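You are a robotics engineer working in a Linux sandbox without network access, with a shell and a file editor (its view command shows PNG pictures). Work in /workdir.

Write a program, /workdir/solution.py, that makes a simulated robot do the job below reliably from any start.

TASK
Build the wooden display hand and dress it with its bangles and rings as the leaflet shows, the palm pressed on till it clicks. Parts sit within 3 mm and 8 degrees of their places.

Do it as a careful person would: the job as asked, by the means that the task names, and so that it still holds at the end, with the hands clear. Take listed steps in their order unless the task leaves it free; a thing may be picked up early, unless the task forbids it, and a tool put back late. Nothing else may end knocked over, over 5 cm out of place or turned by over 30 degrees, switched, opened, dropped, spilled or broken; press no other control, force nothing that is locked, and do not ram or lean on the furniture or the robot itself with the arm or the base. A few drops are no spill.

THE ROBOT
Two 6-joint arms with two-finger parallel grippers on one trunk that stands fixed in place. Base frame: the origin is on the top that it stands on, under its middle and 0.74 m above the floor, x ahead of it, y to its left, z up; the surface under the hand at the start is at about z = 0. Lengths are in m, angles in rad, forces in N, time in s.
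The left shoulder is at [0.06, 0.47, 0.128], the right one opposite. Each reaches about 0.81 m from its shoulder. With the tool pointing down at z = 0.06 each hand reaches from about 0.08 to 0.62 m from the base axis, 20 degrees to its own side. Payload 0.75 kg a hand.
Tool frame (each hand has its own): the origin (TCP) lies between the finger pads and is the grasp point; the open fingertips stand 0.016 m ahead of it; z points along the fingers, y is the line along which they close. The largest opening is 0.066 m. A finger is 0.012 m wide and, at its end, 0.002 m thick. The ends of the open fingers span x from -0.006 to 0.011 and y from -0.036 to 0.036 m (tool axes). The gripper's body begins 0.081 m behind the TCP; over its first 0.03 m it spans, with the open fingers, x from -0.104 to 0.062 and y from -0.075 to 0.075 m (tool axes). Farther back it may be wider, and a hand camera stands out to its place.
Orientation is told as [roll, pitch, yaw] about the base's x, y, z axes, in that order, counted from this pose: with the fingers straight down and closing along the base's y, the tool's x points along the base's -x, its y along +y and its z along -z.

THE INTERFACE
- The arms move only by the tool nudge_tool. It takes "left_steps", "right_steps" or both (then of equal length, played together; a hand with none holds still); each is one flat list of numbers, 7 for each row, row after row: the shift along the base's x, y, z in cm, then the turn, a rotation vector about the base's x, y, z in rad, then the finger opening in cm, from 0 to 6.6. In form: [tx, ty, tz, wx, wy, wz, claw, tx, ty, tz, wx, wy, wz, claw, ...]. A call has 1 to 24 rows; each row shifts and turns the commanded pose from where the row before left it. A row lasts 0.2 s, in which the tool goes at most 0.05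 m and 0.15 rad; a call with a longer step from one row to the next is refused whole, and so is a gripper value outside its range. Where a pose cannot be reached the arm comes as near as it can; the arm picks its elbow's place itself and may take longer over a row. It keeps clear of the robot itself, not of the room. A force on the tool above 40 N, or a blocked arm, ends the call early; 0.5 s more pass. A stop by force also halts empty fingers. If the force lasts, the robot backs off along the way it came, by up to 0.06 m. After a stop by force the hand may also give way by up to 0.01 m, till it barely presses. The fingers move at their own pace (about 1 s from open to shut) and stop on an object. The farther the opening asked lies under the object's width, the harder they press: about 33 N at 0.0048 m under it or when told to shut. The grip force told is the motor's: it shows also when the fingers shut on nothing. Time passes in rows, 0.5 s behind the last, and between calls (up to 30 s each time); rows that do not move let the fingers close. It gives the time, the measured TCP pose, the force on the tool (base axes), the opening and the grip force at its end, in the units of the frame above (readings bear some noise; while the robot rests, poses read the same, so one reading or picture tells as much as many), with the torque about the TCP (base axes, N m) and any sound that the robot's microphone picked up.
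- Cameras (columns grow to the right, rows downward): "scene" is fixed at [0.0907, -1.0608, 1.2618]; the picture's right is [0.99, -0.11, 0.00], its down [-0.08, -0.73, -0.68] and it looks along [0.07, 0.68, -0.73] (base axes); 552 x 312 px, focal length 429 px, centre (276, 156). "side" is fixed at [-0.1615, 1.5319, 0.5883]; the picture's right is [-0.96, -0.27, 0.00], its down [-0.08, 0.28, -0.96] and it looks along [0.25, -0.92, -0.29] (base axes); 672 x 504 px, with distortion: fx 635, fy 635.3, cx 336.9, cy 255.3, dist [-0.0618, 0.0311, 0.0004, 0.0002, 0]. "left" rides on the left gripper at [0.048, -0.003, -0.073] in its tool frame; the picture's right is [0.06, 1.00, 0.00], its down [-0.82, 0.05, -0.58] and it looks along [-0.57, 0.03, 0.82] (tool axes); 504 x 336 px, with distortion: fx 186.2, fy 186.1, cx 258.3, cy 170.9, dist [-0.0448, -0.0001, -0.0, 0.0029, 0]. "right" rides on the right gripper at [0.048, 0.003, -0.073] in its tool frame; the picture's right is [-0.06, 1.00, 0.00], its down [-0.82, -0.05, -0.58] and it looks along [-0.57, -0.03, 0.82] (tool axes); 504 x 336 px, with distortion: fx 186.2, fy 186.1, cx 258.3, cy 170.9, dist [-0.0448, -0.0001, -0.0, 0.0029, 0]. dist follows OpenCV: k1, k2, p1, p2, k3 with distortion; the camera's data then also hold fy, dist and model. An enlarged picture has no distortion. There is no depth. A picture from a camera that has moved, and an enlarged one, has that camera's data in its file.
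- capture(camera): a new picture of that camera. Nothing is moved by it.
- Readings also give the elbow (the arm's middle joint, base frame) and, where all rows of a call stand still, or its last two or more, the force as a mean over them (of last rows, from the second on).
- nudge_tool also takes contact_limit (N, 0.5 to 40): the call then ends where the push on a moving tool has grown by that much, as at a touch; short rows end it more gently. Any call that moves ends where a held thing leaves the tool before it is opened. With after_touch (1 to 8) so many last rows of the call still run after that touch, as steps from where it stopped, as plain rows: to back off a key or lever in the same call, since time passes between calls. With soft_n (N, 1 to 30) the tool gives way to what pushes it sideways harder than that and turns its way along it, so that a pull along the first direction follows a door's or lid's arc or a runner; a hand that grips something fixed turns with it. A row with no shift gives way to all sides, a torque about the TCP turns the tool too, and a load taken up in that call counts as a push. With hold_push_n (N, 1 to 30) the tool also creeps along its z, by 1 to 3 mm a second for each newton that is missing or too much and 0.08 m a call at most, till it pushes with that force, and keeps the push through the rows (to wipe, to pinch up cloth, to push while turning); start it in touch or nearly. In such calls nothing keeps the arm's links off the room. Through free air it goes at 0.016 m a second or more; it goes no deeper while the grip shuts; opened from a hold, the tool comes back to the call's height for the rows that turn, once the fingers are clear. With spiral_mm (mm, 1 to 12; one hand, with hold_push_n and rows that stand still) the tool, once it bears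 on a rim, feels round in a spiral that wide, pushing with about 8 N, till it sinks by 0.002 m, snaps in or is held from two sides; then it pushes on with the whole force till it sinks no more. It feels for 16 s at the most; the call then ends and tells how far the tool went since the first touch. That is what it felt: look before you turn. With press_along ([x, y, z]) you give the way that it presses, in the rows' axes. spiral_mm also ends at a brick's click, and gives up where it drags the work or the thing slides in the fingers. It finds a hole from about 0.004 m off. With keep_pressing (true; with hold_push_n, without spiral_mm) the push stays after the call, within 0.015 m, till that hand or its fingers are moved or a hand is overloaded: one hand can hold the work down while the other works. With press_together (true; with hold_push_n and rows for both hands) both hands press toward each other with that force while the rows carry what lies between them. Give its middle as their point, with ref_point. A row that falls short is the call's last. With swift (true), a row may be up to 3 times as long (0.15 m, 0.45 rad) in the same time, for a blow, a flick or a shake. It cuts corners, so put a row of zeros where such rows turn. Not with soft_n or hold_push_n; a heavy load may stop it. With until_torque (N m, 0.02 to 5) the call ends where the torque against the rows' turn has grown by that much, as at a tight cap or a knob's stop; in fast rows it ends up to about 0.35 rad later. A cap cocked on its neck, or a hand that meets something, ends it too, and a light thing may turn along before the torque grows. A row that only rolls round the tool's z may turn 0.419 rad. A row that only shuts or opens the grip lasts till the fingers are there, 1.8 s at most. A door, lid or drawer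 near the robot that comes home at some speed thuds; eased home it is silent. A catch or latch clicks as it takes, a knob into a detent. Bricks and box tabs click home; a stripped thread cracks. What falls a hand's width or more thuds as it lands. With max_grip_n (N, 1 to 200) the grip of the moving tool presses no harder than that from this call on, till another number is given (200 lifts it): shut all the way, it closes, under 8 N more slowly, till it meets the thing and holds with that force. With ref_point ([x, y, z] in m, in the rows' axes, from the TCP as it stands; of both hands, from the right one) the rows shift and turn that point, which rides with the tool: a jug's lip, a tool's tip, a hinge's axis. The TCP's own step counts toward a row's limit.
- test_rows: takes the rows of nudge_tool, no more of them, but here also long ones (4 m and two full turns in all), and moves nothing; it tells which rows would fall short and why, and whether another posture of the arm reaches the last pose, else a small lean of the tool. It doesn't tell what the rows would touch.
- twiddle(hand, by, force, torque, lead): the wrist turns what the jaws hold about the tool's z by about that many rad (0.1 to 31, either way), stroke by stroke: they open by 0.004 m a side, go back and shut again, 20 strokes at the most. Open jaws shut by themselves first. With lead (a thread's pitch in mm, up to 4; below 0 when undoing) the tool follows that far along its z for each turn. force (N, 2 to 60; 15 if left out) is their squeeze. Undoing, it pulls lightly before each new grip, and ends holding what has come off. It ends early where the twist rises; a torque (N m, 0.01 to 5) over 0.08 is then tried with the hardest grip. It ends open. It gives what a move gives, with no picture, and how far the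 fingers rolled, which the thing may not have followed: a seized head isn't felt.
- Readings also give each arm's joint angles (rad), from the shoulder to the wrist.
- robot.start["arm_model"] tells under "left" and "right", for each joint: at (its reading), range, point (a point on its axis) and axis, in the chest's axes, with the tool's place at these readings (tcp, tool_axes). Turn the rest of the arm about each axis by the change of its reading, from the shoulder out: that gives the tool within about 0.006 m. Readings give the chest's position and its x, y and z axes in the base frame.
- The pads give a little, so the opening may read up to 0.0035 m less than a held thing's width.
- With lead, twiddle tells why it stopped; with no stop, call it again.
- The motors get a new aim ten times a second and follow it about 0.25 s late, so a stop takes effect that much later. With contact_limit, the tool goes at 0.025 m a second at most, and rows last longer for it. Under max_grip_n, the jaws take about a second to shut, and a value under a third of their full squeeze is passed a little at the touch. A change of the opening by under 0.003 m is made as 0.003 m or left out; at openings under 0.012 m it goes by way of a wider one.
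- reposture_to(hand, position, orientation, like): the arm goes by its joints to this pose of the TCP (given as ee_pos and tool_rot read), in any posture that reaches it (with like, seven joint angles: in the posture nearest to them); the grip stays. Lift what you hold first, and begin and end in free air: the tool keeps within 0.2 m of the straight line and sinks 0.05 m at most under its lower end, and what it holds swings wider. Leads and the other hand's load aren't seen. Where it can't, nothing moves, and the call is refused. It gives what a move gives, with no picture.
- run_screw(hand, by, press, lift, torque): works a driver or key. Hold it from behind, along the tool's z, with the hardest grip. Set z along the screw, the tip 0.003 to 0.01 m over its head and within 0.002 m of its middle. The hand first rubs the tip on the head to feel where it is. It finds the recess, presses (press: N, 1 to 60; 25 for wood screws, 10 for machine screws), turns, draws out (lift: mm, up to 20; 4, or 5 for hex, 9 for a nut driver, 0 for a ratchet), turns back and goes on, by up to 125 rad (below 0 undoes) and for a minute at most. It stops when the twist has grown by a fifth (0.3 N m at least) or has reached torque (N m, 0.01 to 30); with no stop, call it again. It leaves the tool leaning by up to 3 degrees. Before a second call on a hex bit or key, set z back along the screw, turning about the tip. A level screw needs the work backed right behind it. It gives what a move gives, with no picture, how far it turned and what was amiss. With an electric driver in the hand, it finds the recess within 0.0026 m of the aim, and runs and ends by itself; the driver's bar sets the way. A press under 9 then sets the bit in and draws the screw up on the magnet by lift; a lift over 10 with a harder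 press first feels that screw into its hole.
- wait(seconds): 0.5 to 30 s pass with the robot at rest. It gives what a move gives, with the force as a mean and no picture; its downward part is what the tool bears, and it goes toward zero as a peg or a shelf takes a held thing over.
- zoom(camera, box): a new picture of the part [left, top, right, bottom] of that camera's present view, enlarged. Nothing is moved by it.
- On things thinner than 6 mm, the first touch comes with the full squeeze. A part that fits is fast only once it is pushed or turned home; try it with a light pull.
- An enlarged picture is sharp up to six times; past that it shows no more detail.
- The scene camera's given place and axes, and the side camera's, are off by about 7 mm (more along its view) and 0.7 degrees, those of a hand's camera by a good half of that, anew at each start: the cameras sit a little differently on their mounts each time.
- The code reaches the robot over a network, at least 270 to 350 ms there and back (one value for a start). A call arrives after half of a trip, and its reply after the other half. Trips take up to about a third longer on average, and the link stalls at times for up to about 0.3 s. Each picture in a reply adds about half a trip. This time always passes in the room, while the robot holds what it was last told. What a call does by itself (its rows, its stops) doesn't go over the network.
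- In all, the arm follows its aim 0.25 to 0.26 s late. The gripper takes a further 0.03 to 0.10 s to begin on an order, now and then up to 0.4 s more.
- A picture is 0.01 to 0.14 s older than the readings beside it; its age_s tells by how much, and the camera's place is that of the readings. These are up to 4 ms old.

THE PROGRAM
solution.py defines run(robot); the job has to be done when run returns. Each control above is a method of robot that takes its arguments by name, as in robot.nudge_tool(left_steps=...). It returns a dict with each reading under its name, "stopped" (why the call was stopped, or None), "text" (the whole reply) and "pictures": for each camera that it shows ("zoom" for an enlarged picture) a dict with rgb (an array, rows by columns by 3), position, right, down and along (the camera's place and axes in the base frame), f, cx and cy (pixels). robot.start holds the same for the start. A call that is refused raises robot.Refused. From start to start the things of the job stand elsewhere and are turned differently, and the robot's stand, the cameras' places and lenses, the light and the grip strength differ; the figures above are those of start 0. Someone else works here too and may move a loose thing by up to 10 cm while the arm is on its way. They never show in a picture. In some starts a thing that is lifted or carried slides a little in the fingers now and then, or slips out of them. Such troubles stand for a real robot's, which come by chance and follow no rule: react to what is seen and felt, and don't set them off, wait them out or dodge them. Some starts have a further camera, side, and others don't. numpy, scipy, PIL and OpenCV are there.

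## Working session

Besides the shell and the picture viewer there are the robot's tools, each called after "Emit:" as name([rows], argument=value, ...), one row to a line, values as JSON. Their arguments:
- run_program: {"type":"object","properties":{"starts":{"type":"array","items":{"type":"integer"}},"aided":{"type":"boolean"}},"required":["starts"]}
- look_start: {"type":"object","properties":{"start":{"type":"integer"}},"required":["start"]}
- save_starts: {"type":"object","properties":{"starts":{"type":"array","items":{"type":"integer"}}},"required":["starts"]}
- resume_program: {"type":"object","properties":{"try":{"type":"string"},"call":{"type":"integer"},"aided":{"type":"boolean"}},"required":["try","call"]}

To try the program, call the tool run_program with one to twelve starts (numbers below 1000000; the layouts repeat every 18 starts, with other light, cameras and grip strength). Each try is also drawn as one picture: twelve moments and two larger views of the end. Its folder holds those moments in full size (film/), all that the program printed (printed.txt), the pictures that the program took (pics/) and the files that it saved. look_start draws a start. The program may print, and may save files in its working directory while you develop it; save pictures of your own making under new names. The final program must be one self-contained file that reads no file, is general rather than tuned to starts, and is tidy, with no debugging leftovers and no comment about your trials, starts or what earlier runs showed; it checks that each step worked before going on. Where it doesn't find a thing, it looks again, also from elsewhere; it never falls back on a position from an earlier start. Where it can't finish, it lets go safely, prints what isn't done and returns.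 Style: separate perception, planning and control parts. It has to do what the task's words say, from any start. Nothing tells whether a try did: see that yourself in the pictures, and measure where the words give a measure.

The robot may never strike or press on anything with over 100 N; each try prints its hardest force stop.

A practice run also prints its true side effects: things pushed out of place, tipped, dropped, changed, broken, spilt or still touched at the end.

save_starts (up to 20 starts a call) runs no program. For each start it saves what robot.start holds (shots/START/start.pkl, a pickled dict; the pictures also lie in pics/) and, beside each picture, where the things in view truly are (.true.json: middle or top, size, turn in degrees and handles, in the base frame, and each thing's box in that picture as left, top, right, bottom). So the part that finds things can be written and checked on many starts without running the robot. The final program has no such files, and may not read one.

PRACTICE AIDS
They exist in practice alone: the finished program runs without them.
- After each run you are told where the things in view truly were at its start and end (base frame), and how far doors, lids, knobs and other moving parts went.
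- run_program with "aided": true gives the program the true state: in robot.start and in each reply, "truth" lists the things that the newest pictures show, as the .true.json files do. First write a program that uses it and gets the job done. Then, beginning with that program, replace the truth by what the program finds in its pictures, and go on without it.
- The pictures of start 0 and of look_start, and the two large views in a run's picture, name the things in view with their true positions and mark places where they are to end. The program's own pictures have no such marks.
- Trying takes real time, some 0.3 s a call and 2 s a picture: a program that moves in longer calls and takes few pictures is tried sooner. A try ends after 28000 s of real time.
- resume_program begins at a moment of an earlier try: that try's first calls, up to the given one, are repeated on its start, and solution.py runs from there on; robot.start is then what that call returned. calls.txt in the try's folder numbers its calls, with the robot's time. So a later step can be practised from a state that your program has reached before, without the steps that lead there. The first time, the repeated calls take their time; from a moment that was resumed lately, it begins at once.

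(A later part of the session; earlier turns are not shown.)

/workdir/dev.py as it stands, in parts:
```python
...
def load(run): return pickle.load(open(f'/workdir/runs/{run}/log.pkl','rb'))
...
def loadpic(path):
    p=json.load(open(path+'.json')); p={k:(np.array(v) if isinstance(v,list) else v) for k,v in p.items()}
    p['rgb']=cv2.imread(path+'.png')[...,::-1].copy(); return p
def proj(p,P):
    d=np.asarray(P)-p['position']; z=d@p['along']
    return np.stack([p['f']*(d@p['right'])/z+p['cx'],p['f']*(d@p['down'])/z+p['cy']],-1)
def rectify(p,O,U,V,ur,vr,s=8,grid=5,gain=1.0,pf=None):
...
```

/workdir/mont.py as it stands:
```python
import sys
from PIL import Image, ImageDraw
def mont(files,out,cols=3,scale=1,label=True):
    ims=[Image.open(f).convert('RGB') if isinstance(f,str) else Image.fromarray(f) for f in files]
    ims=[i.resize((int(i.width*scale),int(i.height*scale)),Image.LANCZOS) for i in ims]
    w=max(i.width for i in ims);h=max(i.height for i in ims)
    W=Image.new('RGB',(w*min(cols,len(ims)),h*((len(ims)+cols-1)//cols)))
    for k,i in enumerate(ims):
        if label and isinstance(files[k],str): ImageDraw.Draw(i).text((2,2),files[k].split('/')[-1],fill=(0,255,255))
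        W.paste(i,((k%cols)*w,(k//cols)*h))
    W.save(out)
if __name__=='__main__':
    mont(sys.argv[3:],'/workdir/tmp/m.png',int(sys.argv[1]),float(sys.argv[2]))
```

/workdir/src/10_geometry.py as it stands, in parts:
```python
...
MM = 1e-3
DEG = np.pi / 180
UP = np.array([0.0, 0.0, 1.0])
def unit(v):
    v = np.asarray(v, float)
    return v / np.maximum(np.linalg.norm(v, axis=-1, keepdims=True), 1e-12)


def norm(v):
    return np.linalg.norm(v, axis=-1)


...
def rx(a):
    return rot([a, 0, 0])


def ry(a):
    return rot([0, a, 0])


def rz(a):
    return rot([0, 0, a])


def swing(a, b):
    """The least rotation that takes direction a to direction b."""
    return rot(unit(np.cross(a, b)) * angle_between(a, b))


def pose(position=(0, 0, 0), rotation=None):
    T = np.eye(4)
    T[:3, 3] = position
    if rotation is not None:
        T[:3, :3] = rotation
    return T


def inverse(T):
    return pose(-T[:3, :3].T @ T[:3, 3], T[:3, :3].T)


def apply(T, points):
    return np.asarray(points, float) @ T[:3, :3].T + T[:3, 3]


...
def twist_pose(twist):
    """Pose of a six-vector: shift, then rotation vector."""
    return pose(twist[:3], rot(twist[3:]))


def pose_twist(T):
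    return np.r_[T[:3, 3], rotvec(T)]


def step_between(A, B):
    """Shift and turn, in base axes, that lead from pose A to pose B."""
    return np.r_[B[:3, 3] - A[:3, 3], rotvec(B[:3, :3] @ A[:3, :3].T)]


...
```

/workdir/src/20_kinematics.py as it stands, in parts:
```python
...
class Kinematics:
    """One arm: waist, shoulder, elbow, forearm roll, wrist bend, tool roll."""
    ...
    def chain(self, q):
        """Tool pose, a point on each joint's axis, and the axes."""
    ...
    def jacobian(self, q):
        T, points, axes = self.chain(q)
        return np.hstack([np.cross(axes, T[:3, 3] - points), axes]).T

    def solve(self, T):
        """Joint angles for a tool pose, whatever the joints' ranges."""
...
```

View /workdir/tmp/m.png

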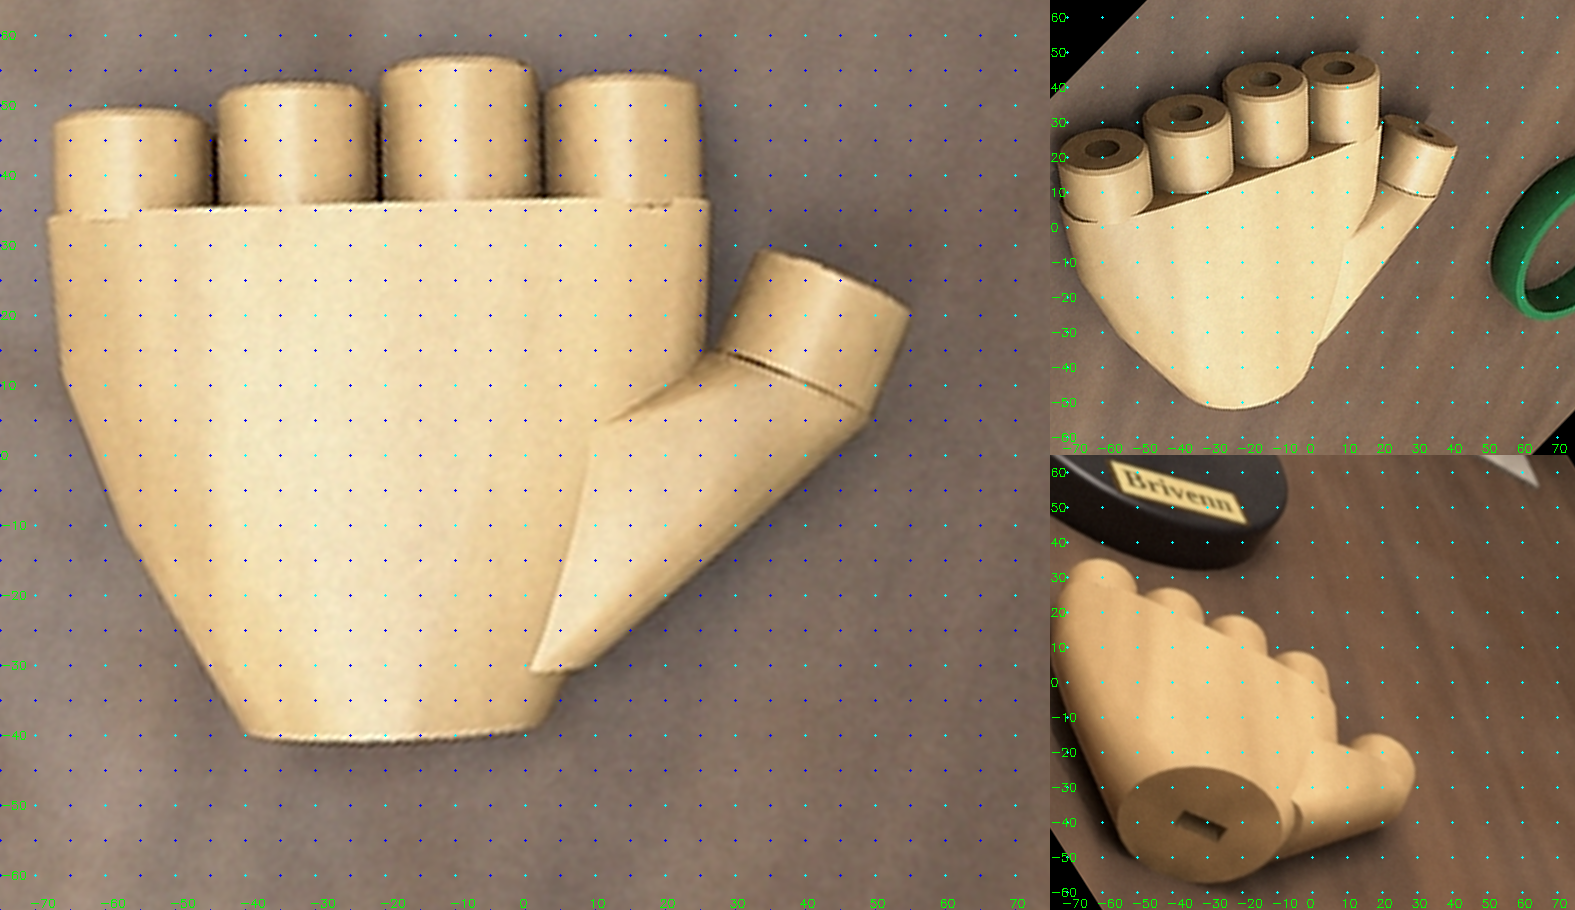

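```bash
cd /workdir
cat > src/30_shapes.py <<'E'
# ======================================================================================
# Shapes of the kit and of the jaws, in mm
# ======================================================================================


def oval(half_x, half_y, z, sides=32, x=0.0):
    """Level ring: two half circles of radius half_y, joined by straight sides."""
    a = (np.arange(sides) + 0.5) * 2 * np.pi / sides
    r = half_y * (1 + (np.pi / sides) ** 2 / 6)
    return np.c_[x + r * np.cos(a) + (half_x - half_y) * np.sign(np.cos(a)), r * np.sin(a), np.full(sides, z)]


def lathe(profile, sides=24):
    return np.array([oval(r, r, z, sides) for r, z in profile])


def bar(sections):
    return np.array([[(x, y, z), (-x, y, z), (-x, -y, z), (x, -y, z)] for x, y, z in sections], float)


def block(half_x, half_y, low, high):
    return bar([(0, 0, low), (half_x, half_y, low), (half_x, half_y, high), (0, 0, high)])


class Shape:
    """A solid made of lofts; each loft is a stack of rings, from the underside outward and up."""

    def __init__(self, *lofts):
        quads, normals, ends, sides = [], [], [], []
        for rings in lofts:
            a = rings * MM
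            b = np.roll(a, -1, 1)
            quad = np.stack([a[:-1], b[:-1], b[1:], a[1:]], 2)
            normal = unit(np.cross(quad[:, :, 2] - quad[:, :, 0], quad[:, :, 3] - quad[:, :, 1]))
            quads.append(quad.reshape(-1, 4, 3))
            normals.append(normal.reshape(-1, 3))
            for p, q, m, n in ((a[1:-1], b[1:-1], normal[1:], normal[:-1]),
                               (a[1:], a[:-1], normal, np.roll(normal, 1, 1))):
                ends.append(np.stack([p, q], 2).reshape(-1, 2, 3))
                sides.append(np.stack([m, n], 2).reshape(-1, 2, 3))
        self.quads, self.normals = np.vstack(quads), np.vstack(normals)
        ends, sides = np.vstack(ends), np.vstack(sides)
        along = ends[:, 1] - ends[:, 0]
        convex = (np.cross(sides[:, 0], sides[:, 1]) * along).sum(1) > 1e-7
        self.ends, self.sides = ends[convex], sides[convex]
        self.sharp = (self.sides[:, 0] * self.sides[:, 1]).sum(1) < 0.55
        self.corners = np.unique(self.quads.reshape(-1, 3).round(6), axis=0)
        self.middle = (self.corners.min(0) + self.corners.max(0)) / 2
        self.radius = norm(self.corners - self.middle).max()

    def edges(self, eye, spacing):
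        """Points on the silhouette and on sharp edges, their directions, and which are silhouette."""
        facing = (self.sides * (eye - self.ends.mean(1))[:, None]).sum(2) > 0
        rim = facing[:, 0] != facing[:, 1]
        use = rim | (self.sharp & facing[:, 0])
        ends, rim = np.where(facing[use, :1, None], self.ends[use], self.ends[use, ::-1]), rim[use]
        length = norm(unit(ends[:, 1] - eye) - unit(ends[:, 0] - eye))
        total = np.cumsum(length)
        marks = np.arange(spacing / 2, length.sum(), spacing)
        k = np.searchsorted(total, marks)
        along = ends[k, 1] - ends[k, 0]
        return ends[k, 1] - along * ((total[k] - marks) / length[k])[:, None], unit(along), rim[k]

    def depth(self, placed, rays):
        """Depth at which rays (x/z, y/z) meet the shape, whose pose in the camera is given."""
        quads, normals = apply(placed, self.quads), self.normals @ placed[:3, :3].T
        offset = (quads.mean(1) * normals).sum(1)
        front = (offset < 0) & (quads[:, :, 2].min(1) > MM)
        flat = (quads[front, :, :2] / quads[front, :, 2:]).astype(np.float32)
        low, high = flat.min(1), flat.max(1)
        x, y = rays.astype(np.float32).T[:, :, None]
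        i, j = np.nonzero((x >= low[:, 0]) & (x <= high[:, 0]) & (y >= low[:, 1]) & (y <= high[:, 1]))
        a = flat[j] - rays[i, None]
        b = np.roll(a, -1, 1)
        inside = (a[..., 0] * b[..., 1] - a[..., 1] * b[..., 0] <= 1e-12).all(1)
        i, j = i[inside], np.nonzero(front)[0][j[inside]]
        depth = np.full(len(rays), np.inf)
        np.minimum.at(depth, i, np.abs(offset[j] / ((normals[j, :2] * rays[i]).sum(1) + normals[j, 2] - 1e-12)))
        return depth


PEG = 13
FOOT_TOP, ROD_TOP, WRIST_TOP, BANGLE_TOP, RING_TOP = 18, 119, 75, 15, 9
SOCKETS = {"thumb": pose((-64.5, 0, 61), ry(-20 * DEG)), "index": pose((-34.5, 0, 89)),
           "middle": pose((-11.5, 0, 92)), "third": pose((11.5, 0, 89)), "little": pose((34.5, 0, 86))}
DIGITS = {"thumb": (10, 50, [0.5]), "index": (7.9, 66, [0.41, 0.7]), "middle": (7.9, 80, [0.41, 0.7]),
          "third": (7.9, 66, [0.41, 0.7]), "little": (7, 50, [0.41, 0.7])}


def digit_shape(radius, length, joints):
    """A finger with its origin where the peg meets the body."""
    profile = [(0, -PEG), (3, -PEG), (4, 1 - PEG), (4, 0), (radius, 0)]
    for joint in joints:
        r, z = radius * (1 - 0.07 * joint), joint * length
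        profile += [(r, z - 0.035 * length), (0.86 * r, z - 0.015 * length), (0.86 * r, z + 0.015 * length),
                    (r - 0.1, z + 0.035 * length)]
    profile += [(radius * r, length - radius * z) for r, z in
                ((0.91, 1.1), (0.83, 0.68), (0.65, 0.3), (0.35, 0), (0, 0))]
    return Shape(lathe(profile, 16))


def palm_shape():
    body = np.array([oval(*s) for s in ((0, 0, 0), (21, 19, 0), (36, 16.5, 26), (45, 14, 50), (46.5, 12, 72),
                                        (0, 0, 72))])
    slot = bar([(0, 0, 3), (6, 3.6, 3), (6, 3.6, -0.05), (7, 4.6, -0.05)])
    neck = apply(SOCKETS["thumb"], lathe([(11, -16), (0, -16)], 32))
    ball = np.array([oval(0, 0, 9, x=-16), oval(13, 13, 9, x=-16), oval(19, 13, 32, x=-37), *neck])
    knuckle = [(10.9, -0.8), (10.1, 0), (4.6, 0), (4.6, -14), (0, -14)]
    knuckles = [apply(T, lathe([(10.9, -16 if name == "thumb" else 72 - T[2, 3])] + knuckle))
                for name, T in SOCKETS.items()]
    return Shape(body, slot, ball, *knuckles)


FOOT = Shape(lathe([(0, 0), (66, 0), (66, FOOT_TOP - 1), (65, FOOT_TOP), (0, FOOT_TOP)], 64),
             bar([(5, 3, FOOT_TOP), (5, 3, ROD_TOP - 3), (3.5, 1.5, ROD_TOP), (0, 0, ROD_TOP)]),
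             bar([(25, 8, FOOT_TOP), (25, 8, FOOT_TOP + 0.6), (0, 0, FOOT_TOP + 0.6)]) + (0, -51, 0))
WRIST = Shape(lathe([(7, 1), (7, 0), (28.5, 0), (28.5, 40), (27.5, 50), (25.5, 60), (21, WRIST_TOP),
                     (7, WRIST_TOP), (7, 1)], 40))
BANGLE = Shape(lathe([(30.2, 1), (30.2, 0), (33.6, 0), (34.5, 4), (34.5, 11), (33.6, BANGLE_TOP),
                      (30.2, BANGLE_TOP), (30.2, 1)], 48))
RING = Shape(lathe([(8.9, 1), (8.9, 0), (11.3, 0), (11.3, RING_TOP), (8.9, RING_TOP), (8.9, 1)]))
PALM = palm_shape()
BOARD_HOLES = [(x, 33, 22) for x in (-86, -43, 0, 43, 86)]
BOARD_POSTS = [(x, -22, 18) for x in (-70, 0, 70)]
BOARD = Shape(block(110, 52.5, 0, 4), block(110, 17, 0, 22) + (0, 35.5, 0),
              *[lathe([(10.5, -14), (10.5, 0), (7.5, 0), (7.5, 6), (0, 6)]) + p for p in BOARD_POSTS])
DIGIT_SHAPES = {name: digit_shape(*size) for name, size in DIGITS.items()}


E
cat > src/40_pictures.py <<'E'
# ======================================================================================
# Perception: pictures and outlines
# ======================================================================================

CONTRAST = np.array([[0.33, 0.33, 0.33], [1.1, -1.1, 0], [0.55, 0.55, -1.1]], np.float32)


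def camera_pose(data):
    axes = np.c_[data["right"], data["down"], data["along"]]
    return pose(data["position"], Rotation.from_matrix(axes).as_matrix())


class Picture:
    """A picture without distortion."""

    def __init__(self, data, camera):
        self.camera = camera
        self.f = data["f"]
        self.centre = np.array([data["cx"], data["cy"]]) - 0.5
        self.rgb = np.ascontiguousarray(data["rgb"])
        self.size = np.array(self.rgb.shape[1::-1])
        if "dist" in data:
            lens = [np.array([[self.f, 0, self.centre[0]], [0, fy, self.centre[1]], [0, 0, 1]])
                    for fy in (data["fy"], self.f)]
            self.rgb = cv2.undistort(self.rgb, lens[0], np.array(data["dist"], float), None, lens[1])
        self.tones = cv2.GaussianBlur(self.rgb.astype(np.float32), (0, 0), 0.7) @ CONTRAST.T
        self._ridges = None

    def project(self, points):
        return points[..., :2] / np.maximum(points[..., 2:], MM) * self.f + self.centre

    def rays(self, pixels):
        return (np.asarray(pixels) - self.centre) / self.f

    def holds(self, pixels, border=3):
        return ((pixels >= border) & (pixels <= self.size - 1 - border)).all(-1)

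    def across(self, image, pixels, normals, offsets):
        """Image values along short lines through the pixels."""
        grid = (pixels[:, None] + normals[:, None] * np.asarray(offsets)[None, :, None]).astype(np.float32)
        return cv2.remap(image, grid[..., 0], grid[..., 1], cv2.INTER_LINEAR, borderMode=cv2.BORDER_REPLICATE)

    def steps(self, pixels, normals, reach, keep=4):
        """Offsets and strengths of the strongest colour steps along each normal."""
        offsets = np.arange(-reach - 2, reach + 3.0)
        along = normals[:, ::-1] * (1.2, -1.2)
        tones = sum(self.across(self.tones, pixels + k * along, normals, offsets) for k in (-1, 0, 1)) / 3
        slope = norm(tones[:, 2:] - tones[:, :-2])
        left, mid, right = slope[:, :-2], slope[:, 1:-1], slope[:, 2:]
        strength = np.where((mid > left) & (mid >= right), mid / (tones[:, 2:-2, 0] + 60), 0)
        where = offsets[2:-2] + np.clip((right - left) / np.maximum(4 * mid - 2 * left - 2 * right, 1e-6), -0.5, 0.5)
        best = np.argsort(-strength, 1)[:, :keep]
        return np.take_along_axis(where, best, 1), np.take_along_axis(strength, best, 1)

    def ridges(self):
        """For eight directions, how clearly an edge runs across that direction at each pixel."""
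        if self._ridges is None:
            gx, gy = (cv2.Sobel(self.tones, -1, a, 1 - a, scale=0.25) / (self.tones[..., :1] + 60) for a in (1, 0))
            xx, xy, yy = (gx * gx).sum(2), (gx * gy).sum(2), (gy * gy).sum(2)
            power = xx + yy + 1e-9
            clear = np.minimum(np.sqrt(power) / 0.16, 1)
            self._ridges = []
            for a in np.arange(8, dtype=np.float32) * np.float32(np.pi / 4):
                ridge = clear * np.maximum(((xx - yy) * np.cos(a) + 2 * xy * np.sin(a)) / power, 0) ** 2
                self._ridges.append(cv2.GaussianBlur(ridge, (0, 0), 1.2) - 0.6 * cv2.blur(ridge, (15, 15)))
        return self._ridges

    def match(self, pixels, normals, reach):
        """How well an outline fits at each shift within reach."""
        kinds = np.round(np.arctan2(normals[:, 1], normals[:, 0]) / (np.pi / 8)).astype(int) % 8
        ridges = [np.pad(ridge, reach) for ridge in self.ridges()]
        score = np.zeros((2 * reach + 1,) * 2, np.float32)
        for (x, y), kind in zip(np.round(pixels).astype(int), kinds):
            score += ridges[kind][y:y + 2 * reach + 1, x:x + 2 * reach + 1]
        return score / max(len(pixels), 1)


class Outline:
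    """The edges of a shape that a picture should show, given all that may hide them."""

    def __init__(self, picture, shape, placed, others=(), spacing=4.0):
        self.picture = picture
        self.points, self.along, rim = shape.edges(inverse(placed)[:3, 3], spacing / picture.f)
        seen, pixels, normals = self.at(placed)
        beside = picture.rays(pixels + 0.4 * normals)
        show = shape.depth(placed, beside) > seen[:, 2] - 1.5 * MM
        whole = max(show.sum(), 1)
        show &= picture.holds(pixels) & (seen[:, 2] > 0.02)
        for other, where in others:
            middle = apply(where, other.middle)
            near = show & (norm(np.cross(unit(seen), middle)) < other.radius)
            if near.any():
                show[near] = other.depth(where, beside[near]) > seen[near, 2] - 1.5 * MM
        self.points, self.along, self.rim = self.points[show], self.along[show], rim[show]
        self.share = show.sum() / whole

    def __len__(self):
        return len(self.points)

    def at(self, placed):
        """The points in the camera's frame, their pixels and their outward normals."""
        seen, along = apply(placed, self.points), self.along @ placed[:3, :3].T
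        tangent = unit(along[:, :2] * seen[:, 2:] - seen[:, :2] * along[:, 2:])
        return seen, self.picture.project(seen), tangent[:, ::-1] * (-1, 1)

    def slopes(self, seen, normals):
        """Pixels moved along the normals by a twist of the shape in the camera's frame."""
        g = np.c_[normals, -(normals * seen[:, :2]).sum(1) / seen[:, 2]] * (self.picture.f / seen[:, 2:])
        return np.c_[g, np.cross(seen, g)]


E
cat >> dev.py <<'E'
def truth_scene(truth):
    S=[]
    for t in truth:
        n=t['name']; C=np.array(t['centre']); R=rz(t['yaw']*DEG)@rx(t['tilt']*DEG)
        sh={'display foot':FOOT,'wooden wrist':WRIST,'resin bangle':BANGLE,'band ring':RING,'wooden palm':PALM,'peg board':BOARD,'wooden thumb':DIGIT_SHAPES['thumb'],'medium wooden finger':DIGIT_SHAPES['index'],'long wooden finger':DIGIT_SHAPES['middle'],'short wooden finger':DIGIT_SHAPES['little']}.get(n)
        if sh is None: continue
        T=pose(C-R@sh.middle,R)
        if t['tilt']==0: T[2,3]=t['foot_top_z'][0]-sh.corners[:,2].min()
        S.append((sh,T,n))
    return S
def draw(pic,items,scale=1,others=None):
    im=cv2.resize(pic.rgb,None,fx=scale,fy=scale,interpolation=cv2.INTER_CUBIC)
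    for i,(sh,M) in enumerate(items):
        o=Outline(pic,sh,M,[x for x in (others or items) if x[1] is not M],spacing=5/scale)
        _,px,n=o.at(M)
        for p,r in zip((px+0.5)*scale-0.5,o.rim): cv2.circle(im,tuple(np.round(p*16).astype(int)),10,(0,255,255) if r else (0,80,255),-1,cv2.LINE_AA,4)
    return im
def fit_group(pic,items,C,search=25):
    """items: (shape, world pose); returns the camera's pose."""
    V=inverse(C)
    for it,reach in enumerate((0,10,6,4,3)):
        pl=[(s,V@T) for s,T in items]
        O=[Outline(pic,s,M,[x for x in pl if x[1] is not M],3) for s,M in pl]
        k=[i for i,o in enumerate(O) if len(o)]
        A=[O[i].at(pl[i][1]) for i in k]; seen,px,n=(np.vstack([a[j] for a in A]) for j in range(3))
        if not reach:
            best=None
            for a in np.arange(-6,7,1.5)*DEG:
                s2=seen@rz(a).T; p2=pic.project(s2); ok=pic.holds(p2)
                sc=cv2.GaussianBlur(pic.match(p2[ok],n[ok],search),(0,0),1.5); y,x=np.unravel_index(sc.argmax(),sc.shape)
                if best is None or sc.max()>best[0]:
                    m=p2.mean(0); best=(sc.max(),swing(np.r_[pic.rays(m),1],np.r_[pic.rays(m+(x-search,y-search)),1])@rz(a))
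            V=pose((0,0,0),best[1])@V; continue
        off,st=pic.steps(px,n,reach); D=np.eye(4)
        for sig in np.geomspace(reach/1.5,max(reach/4,0.6),6):
            s2=apply(D,seen); e=off-((pic.project(s2)-px)*n).sum(1)[:,None]
            w=np.minimum(st/0.15,1)**2*np.exp(-e**2/2/sig**2); w=w/(w.sum(1,keepdims=True)+0.15)
            J=O[0].slopes(s2,n); H=J.T@(J*w.sum(1)[:,None])
            D=twist_pose(np.linalg.solve(H+np.diag([1e5]*3+[1e3]*3)*sig**2,J.T@(w*e).sum(1)))@D
        V=D@V
    return inverse(V),float((w.sum(1)>0.4).mean()),H
E
cat > t1.py <<'E'
from dev import *
for run in sys.argv[1:]:
    log=load(run); S=[(a,b) for a,b,c in truth_scene(log[0]['start']['truth'])]
    P=[e for e in log if e['kind']=='pic' and not e['zoom']]
    out=[];ims=[]
    for e in P:
        pic=Picture(e['pic'],e['cam']); C0=camera_pose(e['pic']); t=time.time()
        C,s,H=fit_group(pic,S,C0)
        d=pose_twist(inverse(e['T'])@C@inverse(C0)@e['T'])
        if run==sys.argv[1]: print(e['cam'][0],np.round(np.array(e['r'][e['cam']+'_joint angles'])[[0,1,3,4,5,6]],1),(d[:3]*1e3).round(1),(d[3:]/DEG).round(1),round(s,2))
        out.append((e['cam'],e['T'],C0,C,s,H,e['r'])); ims.append(draw(pic,[(a,inverse(C)@b) for a,b in S],1.6))
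    pickle.dump(out,open(f'tmp/{run}.pkl','wb'))
show([ims[i] for i in (3,15,28,38)],2)
E
time python3 t1.py 005_start8 005_start16
```

```text
l [ 0.9  0.   1.4 -0.   1.7  0.9] [ -0.4 -11.3  -5.5] [ 4.5 -1.6  2.7] 0.68
r [ 1.2  0.4  1.1 -0.1  1.6  1. ] [-0.6  2.   4.2] [ 0.2 -3.1  1.4] 0.74
r [ 1.2  0.4  0.9 -0.   1.8  0.6] [-5.8  2.3  3.8] [ 0.7 -1.6  1.4] 0.76
r [1.1 0.7 0.6 0.1 1.9 1. ] [-4.7  2.4  4.3] [ 0.3 -1.7  1.5] 0.78
r [0.6 0.1 1.2 0.2 1.8 1.4] [-8.9 -0.3  2.3] [-0.5 -0.5  1.6] 0.84
r [0.6 0.1 1.5 0.2 1.6 1.8] [-4.7  0.3  2.9] [-0.7 -1.   1.2] 0.66
r [0.9 0.4 1.1 0.4 1.6 2. ] [-2.3 -1.2  6.3] [-1.1 -1.5  1.1] 0.82
r [1.  0.4 1.1 0.2 1.6 1.9] [-2.2 -0.   4.6] [-0.9 -1.3  1.2] 0.75
r [0.8 0.2 1.2 0.  1.8 2.2] [-3.3 -0.5  2. ] [-1.1 -0.5  1.4] 0.88
r [ 1.   0.3  1.  -0.2  2.   2.1] [-4.8 -3.5  1.2] [-1.8 -0.3  1.7] 0.78
r [ 1.2  0.1  1.4 -0.3  1.7  1.9] [-0.7  3.1  2.2] [-0.6 -1.7  1.2] 0.82
r [ 1.4  0.2  1.5 -0.5  1.7  1.9] [-1.8  3.5  0.7] [-0.7 -1.6  1.3] 0.82
r [ 1.3  0.1  1.8 -0.5  1.5  1.6] [-3.3  2.5  0.8] [-0.5 -1.7  0.9] 0.89
r [ 0.8 -0.   1.8 -0.   1.3  0.7] [-4.6 -0.1  2.4] [ 0.5 -1.8  0.8] 0.84
r [0.7 0.2 1.6 0.6 1.3 1.8] [-4.7 -2.5  5.4] [-0.9 -1.3  0.8] 0.8
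r [0.6 0.1 1.4 0.6 1.5 2. ] [-2.8 -2.9  6.4] [-1.1 -1.3  1. ] 0.8
r [ 0.3 -0.1  2.   0.6  1.2  1.8] [-6.2 -2.4  3.7] [-0.9 -1.1  0.9] 0.91
r [ 0.6 -0.2  1.9  0.1  1.3 -0.5] [-5.4 -0.3  1.7] [ 1.6 -0.5  1. ] 0.48
r [ 0.7  0.1  1.4 -0.1  1.8 -0.9] [-6.7 -2.6  2.1] [1.1 0.1 1.3] 0.89
r [ 0.5  0.   1.7  0.1  1.5 -1.2] [-5.9 -3.   2.5] [0.7 0.5 1. ] 0.84
r [ 0.6  0.   1.6  0.   1.5 -1.4] [-6.1 -2.9  2.4] [0.9 0.7 1.1] 0.83
r [ 0.7  0.1  1.5 -0.   1.6 -1.7] [-5.8 -3.4  2.7] [0.5 0.9 1.1] 0.82
r [ 1.   0.4  1.   0.1  1.7 -1.3] [-7.9 -3.1  4.1] [0.9 0.8 1.2] 0.85
r [ 0.8  0.4  0.8  0.3  1.9 -1.5] [-7.5 -4.5  5. ] [0.5 0.7 1.4] 0.84
r [ 1.   0.4  0.7  0.1  2.  -0.9] [-9.  -1.5  3.8] [1.2 0.1 1.5] 0.92
l [0.8 0.2 1.3 0.3 2.  0.8] [ -1.  -11.5  -2. ] [ 4.6 -2.   3.3] 0.63
l [0.5 0.2 1.4 0.5 1.9 1.2] [  1.4 -10.    0.2] [ 4.4 -0.5  3. ] 0.82
l [0.2 0.1 1.8 0.6 1.7 1. ] [-1.4 -8.4 -0.8] [ 4.1 -1.5  2.9] 0.88
l [ 0.3 -0.5  2.2  0.6  1.5  1.1] [ 2.4 -7.4 -3.9] [ 4.5 -1.3  2.8] 0.88
l [ 0.1 -0.5  2.3  0.7  1.5  1.5] [ 3.5 -1.8 -6.6] [5.  0.2 3.1] 0.84
l [ 0.8 -0.4  2.   0.3  1.4  1.8] [ 7.7 -6.8 -5.1] [3.4 1.9 2.3] 0.82
l [ 1.1 -0.2  1.7  0.1  1.6  2.2] [ 7.6 -5.3 -6.9] [1.9 3.8 2.3] 0.89
l [0.8 0.2 1.3 0.5 1.4 2.3] [ 5.3  0.1 -6. ] [2.1 3.9 2.2] 0.86
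l [1.  0.3 1.3 0.3 1.3 2. ] [ 7.9 -3.6 -6.2] [3.4 2.9 2.2] 0.64
l [0.8 0.3 1.1 0.5 1.6 1.8] [ 6.4 -4.8 -4.9] [3.9 2.2 2.6] 0.66
l [1.1 0.5 0.8 0.1 1.7 2.5] [ 7.3  1.2 -6.6] [1.7 4.  2.5] 0.75
l [ 0.9 -0.   1.8  0.5  0.9  2.1] [ 6.9 -2.5 -6.2] [3.2 2.9 1.8] 0.73
l [ 1.1 -0.3  2.3  0.3  0.3  2.9] [ 6.8  2.6 -8. ] [0.5 4.  0.9] 0.83
l [ 1.1 -0.2  1.7  0.   1.7  0.9] [ -1.1 -16.2  -7.7] [ 4.3 -1.   2.6] 0.58
l [ 0.9 -0.2  1.8  0.1  1.6 -1.4] [-18.    0.6  -5.9] [-3.5 -2.2  2.5] 0.65
l [ 0.8 -0.2  1.8  0.1  1.6 -1.6] [-15.4   1.4  -3.8] [-4.  -1.8  2.4] 0.62
l [ 0.7  0.1  1.5  0.2  1.7 -2.4] [-7.6  7.3 -2.1] [-3.7  1.6  2.8] 0.85
l [ 1.  -0.   1.5  0.   1.7 -2.6] [-10.8  12.3  -6.4] [-2.6  3.6  3. ] 0.83
l [ 1.3  0.1  1.5 -0.2  1.2 -2.8] [ 1.5  9.7 -8.6] [-2.7  3.   1.6] 0.81
l [ 1.4 -0.3  2.3 -0.8  0.4 -2.3] [ 2.4 12.9 -8.9] [-2.9  2.   0.7] 0.79
real	0m17.634s
user	0m17.134s
sys	0m0.631s
```

View /workdir/tmp/m.png

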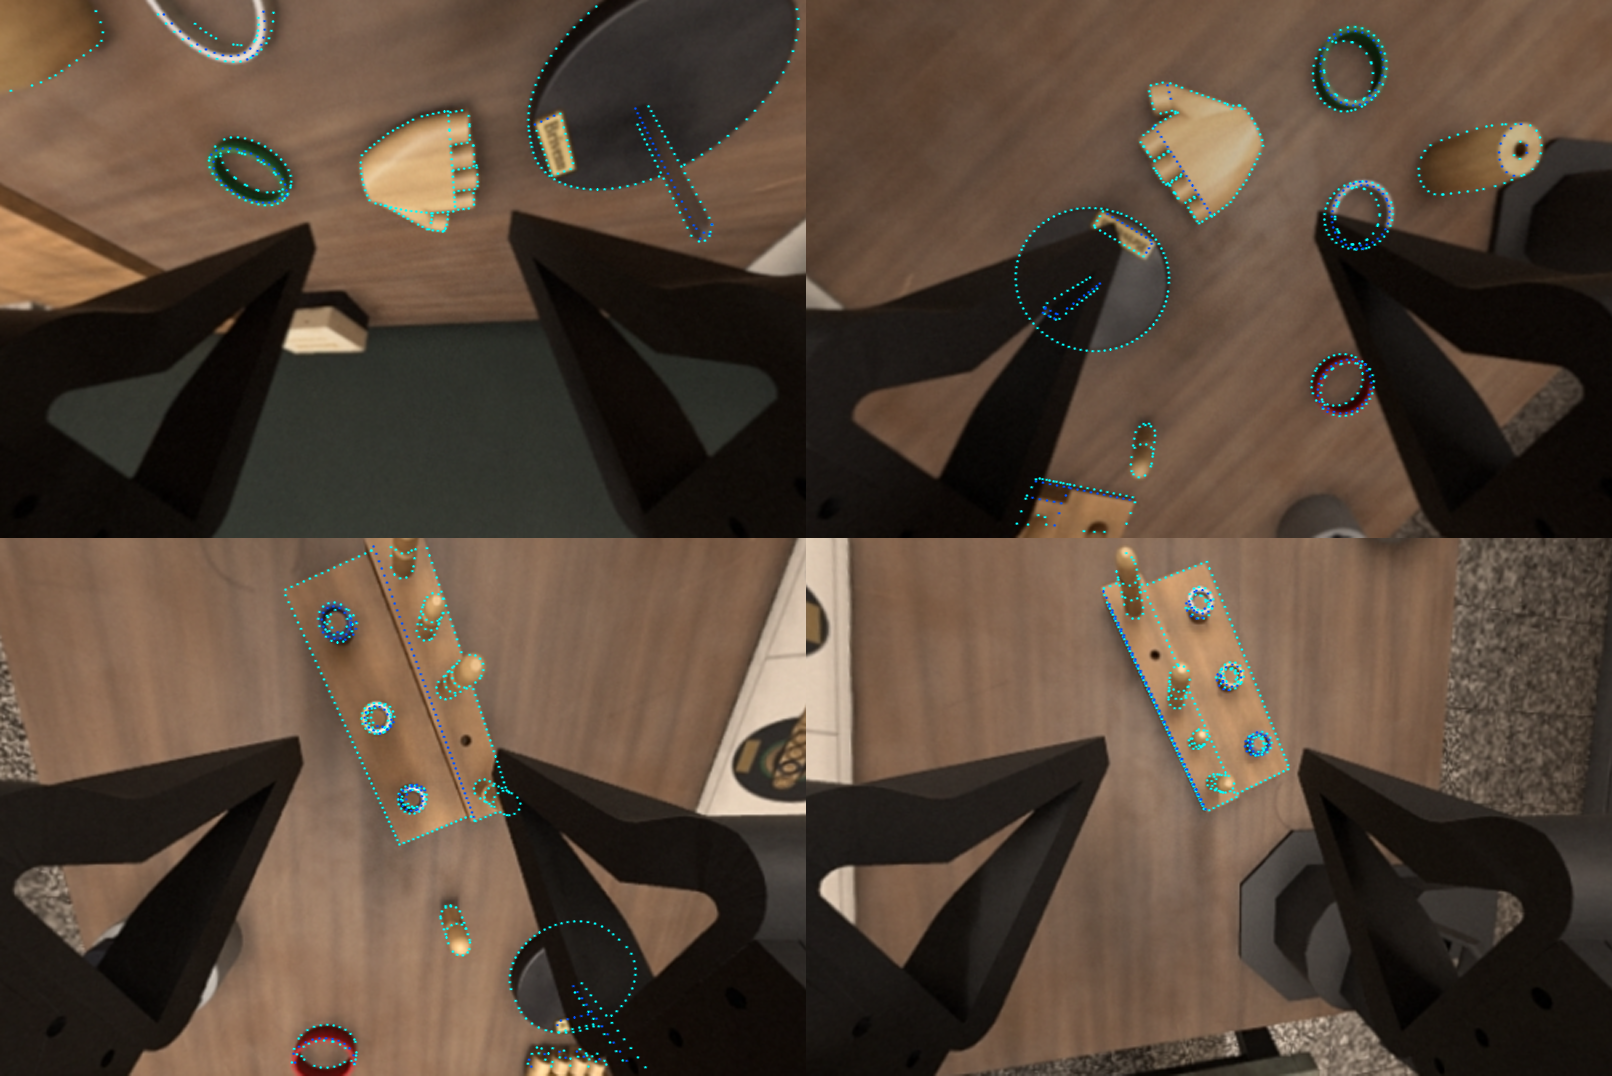

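```bash
cd /workdir; cat > t2.py <<'E'
from dev import *
# zoom vs wide consistency
for run in ('005_start8','005_start16'):
    log=load(run); P=[e for e in log if e['kind']=='pic'][7:]
    for k in (0,10,30,60,80):
        a,b=Picture(P[k]['pic'],0),Picture(P[k+1]['pic'],0)
        s=a.f/b.f; M=np.array([[s,0,a.centre[0]-s*b.centre[0]],[0,s,a.centre[1]-s*b.centre[1]]],np.float32)
        ga=cv2.warpAffine(cv2.cvtColor(a.rgb,cv2.COLOR_RGB2GRAY),M,tuple(b.size),flags=cv2.INTER_CUBIC|cv2.WARP_INVERSE_MAP,borderMode=1)
        gb=cv2.GaussianBlur(cv2.cvtColor(b.rgb,cv2.COLOR_RGB2GRAY),(0,0),2)
        cc,W=cv2.findTransformECC(gb,ga,np.eye(2,3,dtype=np.float32),cv2.MOTION_AFFINE)
        print(run,k,round(cc,3),W[:,:2].ravel().round(4),((W@[252,168,1]-[252,168])*s).round(2))
    # tracking of the command
    st=log[0]['start']
    for side in('left','right'):
        kin=Kinematics(st['arm_model'][side],np.array([0,0,.128]))
        print(kin.upper,kin.fore,kin.hand,kin.crank)
        D=[d for d in pickle.load(open(f'tmp/{run}.pkl','rb')) if d[0]==side and d[4]>0.72]
        def grav(q):
            T,p,a=kin.chain(q); ms=[(0.8,(p[1]+p[2])/2,2),(0.75,(p[2]+p[3])/2,4),(0.65,p[3]+T[:3,2]*0.075-T[:3,0]*0.012,6)]
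            return np.array([sum(m*9.81*np.cross(c-p[j],-UP)@a[j] for m,c,n in ms if j<n) for j in range(6)])
        for mode in ('o','og','ogb','ogl','ogs'):
            A=[];Y=[];Ws=[]
            for _,T,C0,C,s,H,r in D:
                q=kin.solve(T); J=kin.jacobian(q); y=step_between(T,C@inverse(C0)@T)
                B=[J,np.kron(np.eye(2),T[:3,:3])]
                if 'g' in mode: B.append(J*grav(q))
                if 's' in mode: B.append(J*np.tanh(grav(q)/0.03))
                if 'b' in mode: B.append(np.block([[np.eye(3),np.cross(np.eye(3),T[:3,3]-kin.shoulder).T],[np.zeros((3,3)),np.eye(3)]]))
                if 'l' in mode:
                    _,p,a=kin.chain(q); B.append(np.r_[np.array([unit(p[2]-p[1]),a[3],a[1],UP]).T,np.zeros((3,4))])
                A.append(np.hstack(B));Y.append(y)
            w=np.array([1e3]*3+[1/0.2/DEG]*3)
            A2=np.vstack([a*w[:,None] for a in A]);Y2=np.hstack([y*w for y in Y])
            x=np.linalg.solve(A2.T@A2+np.eye(A2.shape[1])*400,A2.T@Y2)
            res=np.array([y-a@x for a,y in zip(A,Y)])
            print(side,mode,len(D),'rms',(res.std(0)*([1e3]*3+[1/DEG]*3)).round(2),'off',(x[:6]/DEG).round(1),'mount',(x[6:9]*1e3).round(1),(x[9:12]/DEG).round(1),(x[12:]*1e3).round(0))
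E
python3 t2.py
```

```text
005_start8 0 0.994 [ 1.    -0.    -0.001  0.994] [-0.06 -0.01]
005_start8 10 0.989 [ 1.001 -0.    -0.001  0.999] [-0.02 -0.14]
005_start8 30 0.996 [ 1.002  0.    -0.     1.   ] [-0.06 -0.04]
005_start8 60 0.992 [ 1.001 -0.     0.001  1.001] [-0.1  -0.07]
005_start8 80 0.994 [ 1.001 -0.001 -0.     0.998] [0.   0.05]
0.3058580389657921 0.30000156666257594 0.19971424586143074 0.19607064136958643
left o 14 rms [2.35 1.8  2.81 0.31 0.6  0.14] off [-0.5 -1.4  0.7 -1.5 -3.4  1. ] mount [-5.5 -0.6 -1.5] [ 0.4 -0.3  1. ] []
left og 14 rms [2.28 1.76 1.94 0.4  0.52 0.15] off [-0.5 -2.2 -0.1 -1.6 -3.4  0.9] mount [-5.2 -1.1 -1.3] [ 0.4 -0.2  0.9] [ 0.  3.  5. 32. -0. -8.]
left ogb 14 rms [1.65 0.61 1.04 0.17 0.46 0.16] off [ 0.3 -1.7 -1.3 -1.4 -3.3  1.5] mount [-6.  -3.4 -3.3] [0.1 0.2 1.5] [  0.   0.   4. -27.  -5.   5. -14.   1.   2.  30.  20.   6.]
left ogl 14 rms [2.02 1.91 1.84 0.29 0.49 0.13] off [-0.1 -0.9 -0.5 -1.6 -3.7  1.2] mount [-6.7 -0.7  1.3] [ 0.3 -0.1  1.2] [ 0.  1.  5. 60.  6.  5.  1. -4. -3.  6.]
left ogs 14 rms [2.17 1.8  1.89 0.4  0.53 0.15] off [-0.5 -1.1 -0.1 -1.6 -3.4  1. ] mount [-5.3 -1.  -1.2] [ 0.4 -0.3  1. ] [  0.   3.   6.  33.  14.   0.   0. -20.  -3.  -0.  -3.  -2.]
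0.3058280726159716 0.3000867374610214 0.19982442293173278 0.1957496076167975
right o 22 rms [1.16 1.54 0.95 0.39 0.36 0.13] off [ 0.8 -0.   0.2 -1.2 -0.8  0.9] mount [-4.8 -1.6  2.3] [ 0.  -0.4  0.9] []
right og 22 rms [1.18 1.59 0.89 0.38 0.36 0.13] off [ 0.8 -0.2  0.1 -1.2 -0.9  0.9] mount [-4.6 -1.5  2. ] [-0.  -0.3  0.9] [  0.   1.   1.  -3. -30.  12.]
right ogb 22 rms [1.32 1.15 0.71 0.29 0.32 0.11] off [ 0.   2.2 -0.8 -1.  -0.7  0.6] mount [-5.5 -2.   6.1] [-0.  -0.4  0.6] [  0.  -1.   1.  15.  16.   5.  -6.   0.   5.  13. -16.   0.]
right ogl 22 rms [1.26 1.62 0.94 0.36 0.35 0.11] off [ 0.5 -0.  -0.2 -1.2 -0.7  0.8] mount [-4.7 -1.6  0.5] [-0.  -0.3  0.8] [  0.   0.   1. -10. -21.   5.   1.  -1.   2.  -4.]
right ogs 22 rms [1.26 1.6  0.87 0.38 0.34 0.14] off [ 0.8 -0.1 -0.  -1.2 -0.9  0.9] mount [-4.5 -1.5  2. ] [-0.  -0.3  0.9] [  0.   1.   2.  10. -28.   0.   0.  -2.  -1.  -3.  -1.   4.]
005_start16 0 0.995 [ 1.    -0.001 -0.001  1.   ] [ 0.03 -0.05]
005_start16 10 0.992 [ 1.002 -0.002 -0.     1.001] [0.01 0.06]
005_start16 30 0.993 [ 1.     0.001 -0.     1.   ] [-0.08 -0.11]
005_start16 60 0.994 [ 1.001  0.001 -0.001  0.998] [-0.16  0.12]
005_start16 80 0.994 [ 1.002 -0.     0.     1.001] [-0.12 -0.03]
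0.3058896859980735 0.30000204999299585 0.19971234313381833 0.19593624690072659
left o 15 rms [2.86 2.99 2.93 0.95 0.68 0.15] off [ 0.4 -0.2 -0.6 -0.1  0.9 -1.1] mount [-1.2  4.9 -0.9] [-0.3 -0.2 -1.1] []
left og 15 rms [2.8  3.   2.79 0.78 0.62 0.28] off [ 0.4 -0.9 -3.9 -0.2  1.2 -1.1] mount [-1.6  4.6  1.2] [-0.4 -0.3 -1.1] [ 0.  2. 18. 43.  1. 18.]
left ogb 15 rms [2.87 1.76 2.51 0.36 0.44 0.1 ] off [-0.  -4.5 -3.4  0.2  0.2 -1.3] mount [-0.7  4.4 -5. ] [-0.5  0.1 -1.3] [  0.   1.  18. -93. -25.  30.   1.   3.   1.  59.  50.  -1.]
left ogl 15 rms [2.75 2.95 2.46 0.74 0.68 0.08] off [ 0.3  0.4 -3.7 -0.2  0.3 -1.1] mount [-2.2  4.4  5.1] [-0.4 -0.3 -1.1] [ 0.  1. 16. 56. 23. 45.  1. -5.  1.  8.]
left ogs 15 rms [2.78 3.09 2.86 0.75 0.6  0.28] off [ 0.4 -0.4 -2.1 -0.2  1.2 -1.1] mount [-1.6  4.6  1.2] [-0.4 -0.3 -1.1] [  0.   2.  20.  60. -31.   0.   0.  -8. -37.  -3.   5.   6.]
0.3058306721046795 0.30004867938386265 0.1997228830154422 0.19586692533249606
right o 15 rms [1.14 0.69 0.95 0.13 0.18 0.08] off [-1.4 -0.4  0.4  3.8  0.2  0. ] mount [ 1.3 -0.2 -1.4] [ 0.  -0.2  0. ] []
right og 15 rms [1.17 0.73 0.82 0.12 0.17 0.06] off [-1.4 -0.5  1.4  3.9  0.2  0. ] mount [ 1.6 -0.2 -1.5] [ 0.  -0.1  0. ] [  0.   0.  -6. -12.   1.   8.]
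right ogb 15 rms [0.52 0.46 0.53 0.08 0.15 0.07] off [-0.5  0.3  0.2  4.   0.1  0.2] mount [ 1.2  0.6 -0.8] [ 0.1 -0.2  0.2] [ 0. -0. -0.  3. -1.  6.  2. -4.  2.  2. -8. -9.]
right ogl 15 rms [0.86 0.87 0.71 0.11 0.15 0.05] off [-1.3 -0.1  0.6  3.9  0.2  0.1] mount [ 1.3  0.2 -2.9] [ 0.1 -0.1  0.1] [  0.  -0.  -3. -12.  -0.   5.  -3.  -1.  -1.   2.]
right ogs 15 rms [1.16 0.73 0.82 0.12 0.16 0.07] off [-1.4 -0.3  0.7  3.9  0.2  0. ] mount [ 1.5 -0.2 -1.4] [ 0.  -0.1  0. ] [  0.   0.  -6. -10.   8.   0.   0.  -4.  13.  -0.  -1.   2.]
```

```bash
cd /workdir
cat > t3.py <<'E'
from dev import *
# zoom views with fitted poses per shape
V={'foot':[],'palm':[],'board':[]}
for run in ('005_start8','005_start16'):
    log=load(run); S=truth_scene(log[0]['start']['truth']); D=pickle.load(open(f'tmp/{run}.pkl','rb'))[1:]
    P=[e for e in log if e['kind']=='pic'][8::2]
    for e,d in zip(P,D):
        pic=Picture(e['pic'],e['cam']); C=d[3]
        for k,sh in (('foot',FOOT),('palm',PALM),('board',BOARD)):
            T=[b for a,b,c in S if a is sh][0]
            if Outline(pic,sh,inverse(C)@T).share>0.9:
                C2,s,H=fit_group(pic,[(sh,T)],C,10)
                V[k].append((e['pic'],inverse(C2)@T))
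S=truth_scene(json.load(open('shots/10/pics/000_scene.true.json'))['things'])
for n,k,sh in ((1,'foot',FOOT),(2,'palm',PALM),(3,'board',BOARD),(4,'board',BOARD),(5,'foot',FOOT)):
    p=loadpic(f'runs/004_start10/pics/00{n}_zoom'); T=[b for a,b,c in S if a is sh][0]
    C2,s,H=fit_group(Picture(p,0),[(sh,T)],camera_pose(p),70); V[k].append((p,inverse(C2)@T))
pickle.dump(V,open('tmp/views.pkl','wb')); print({k:len(v) for k,v in V.items()})
show([draw(Picture(V[k][i][0],0),[(sh,V[k][i][1])],1.5 if i!=-1 or k=='palm' else 1.2) for k,sh,i in (('foot',FOOT,-2),('palm',PALM,-1),('foot',FOOT,-1),('board',BOARD,-1))],2)
E
python3 t3.py
```

```text
{'foot': 25, 'palm': 30, 'board': 21}
```

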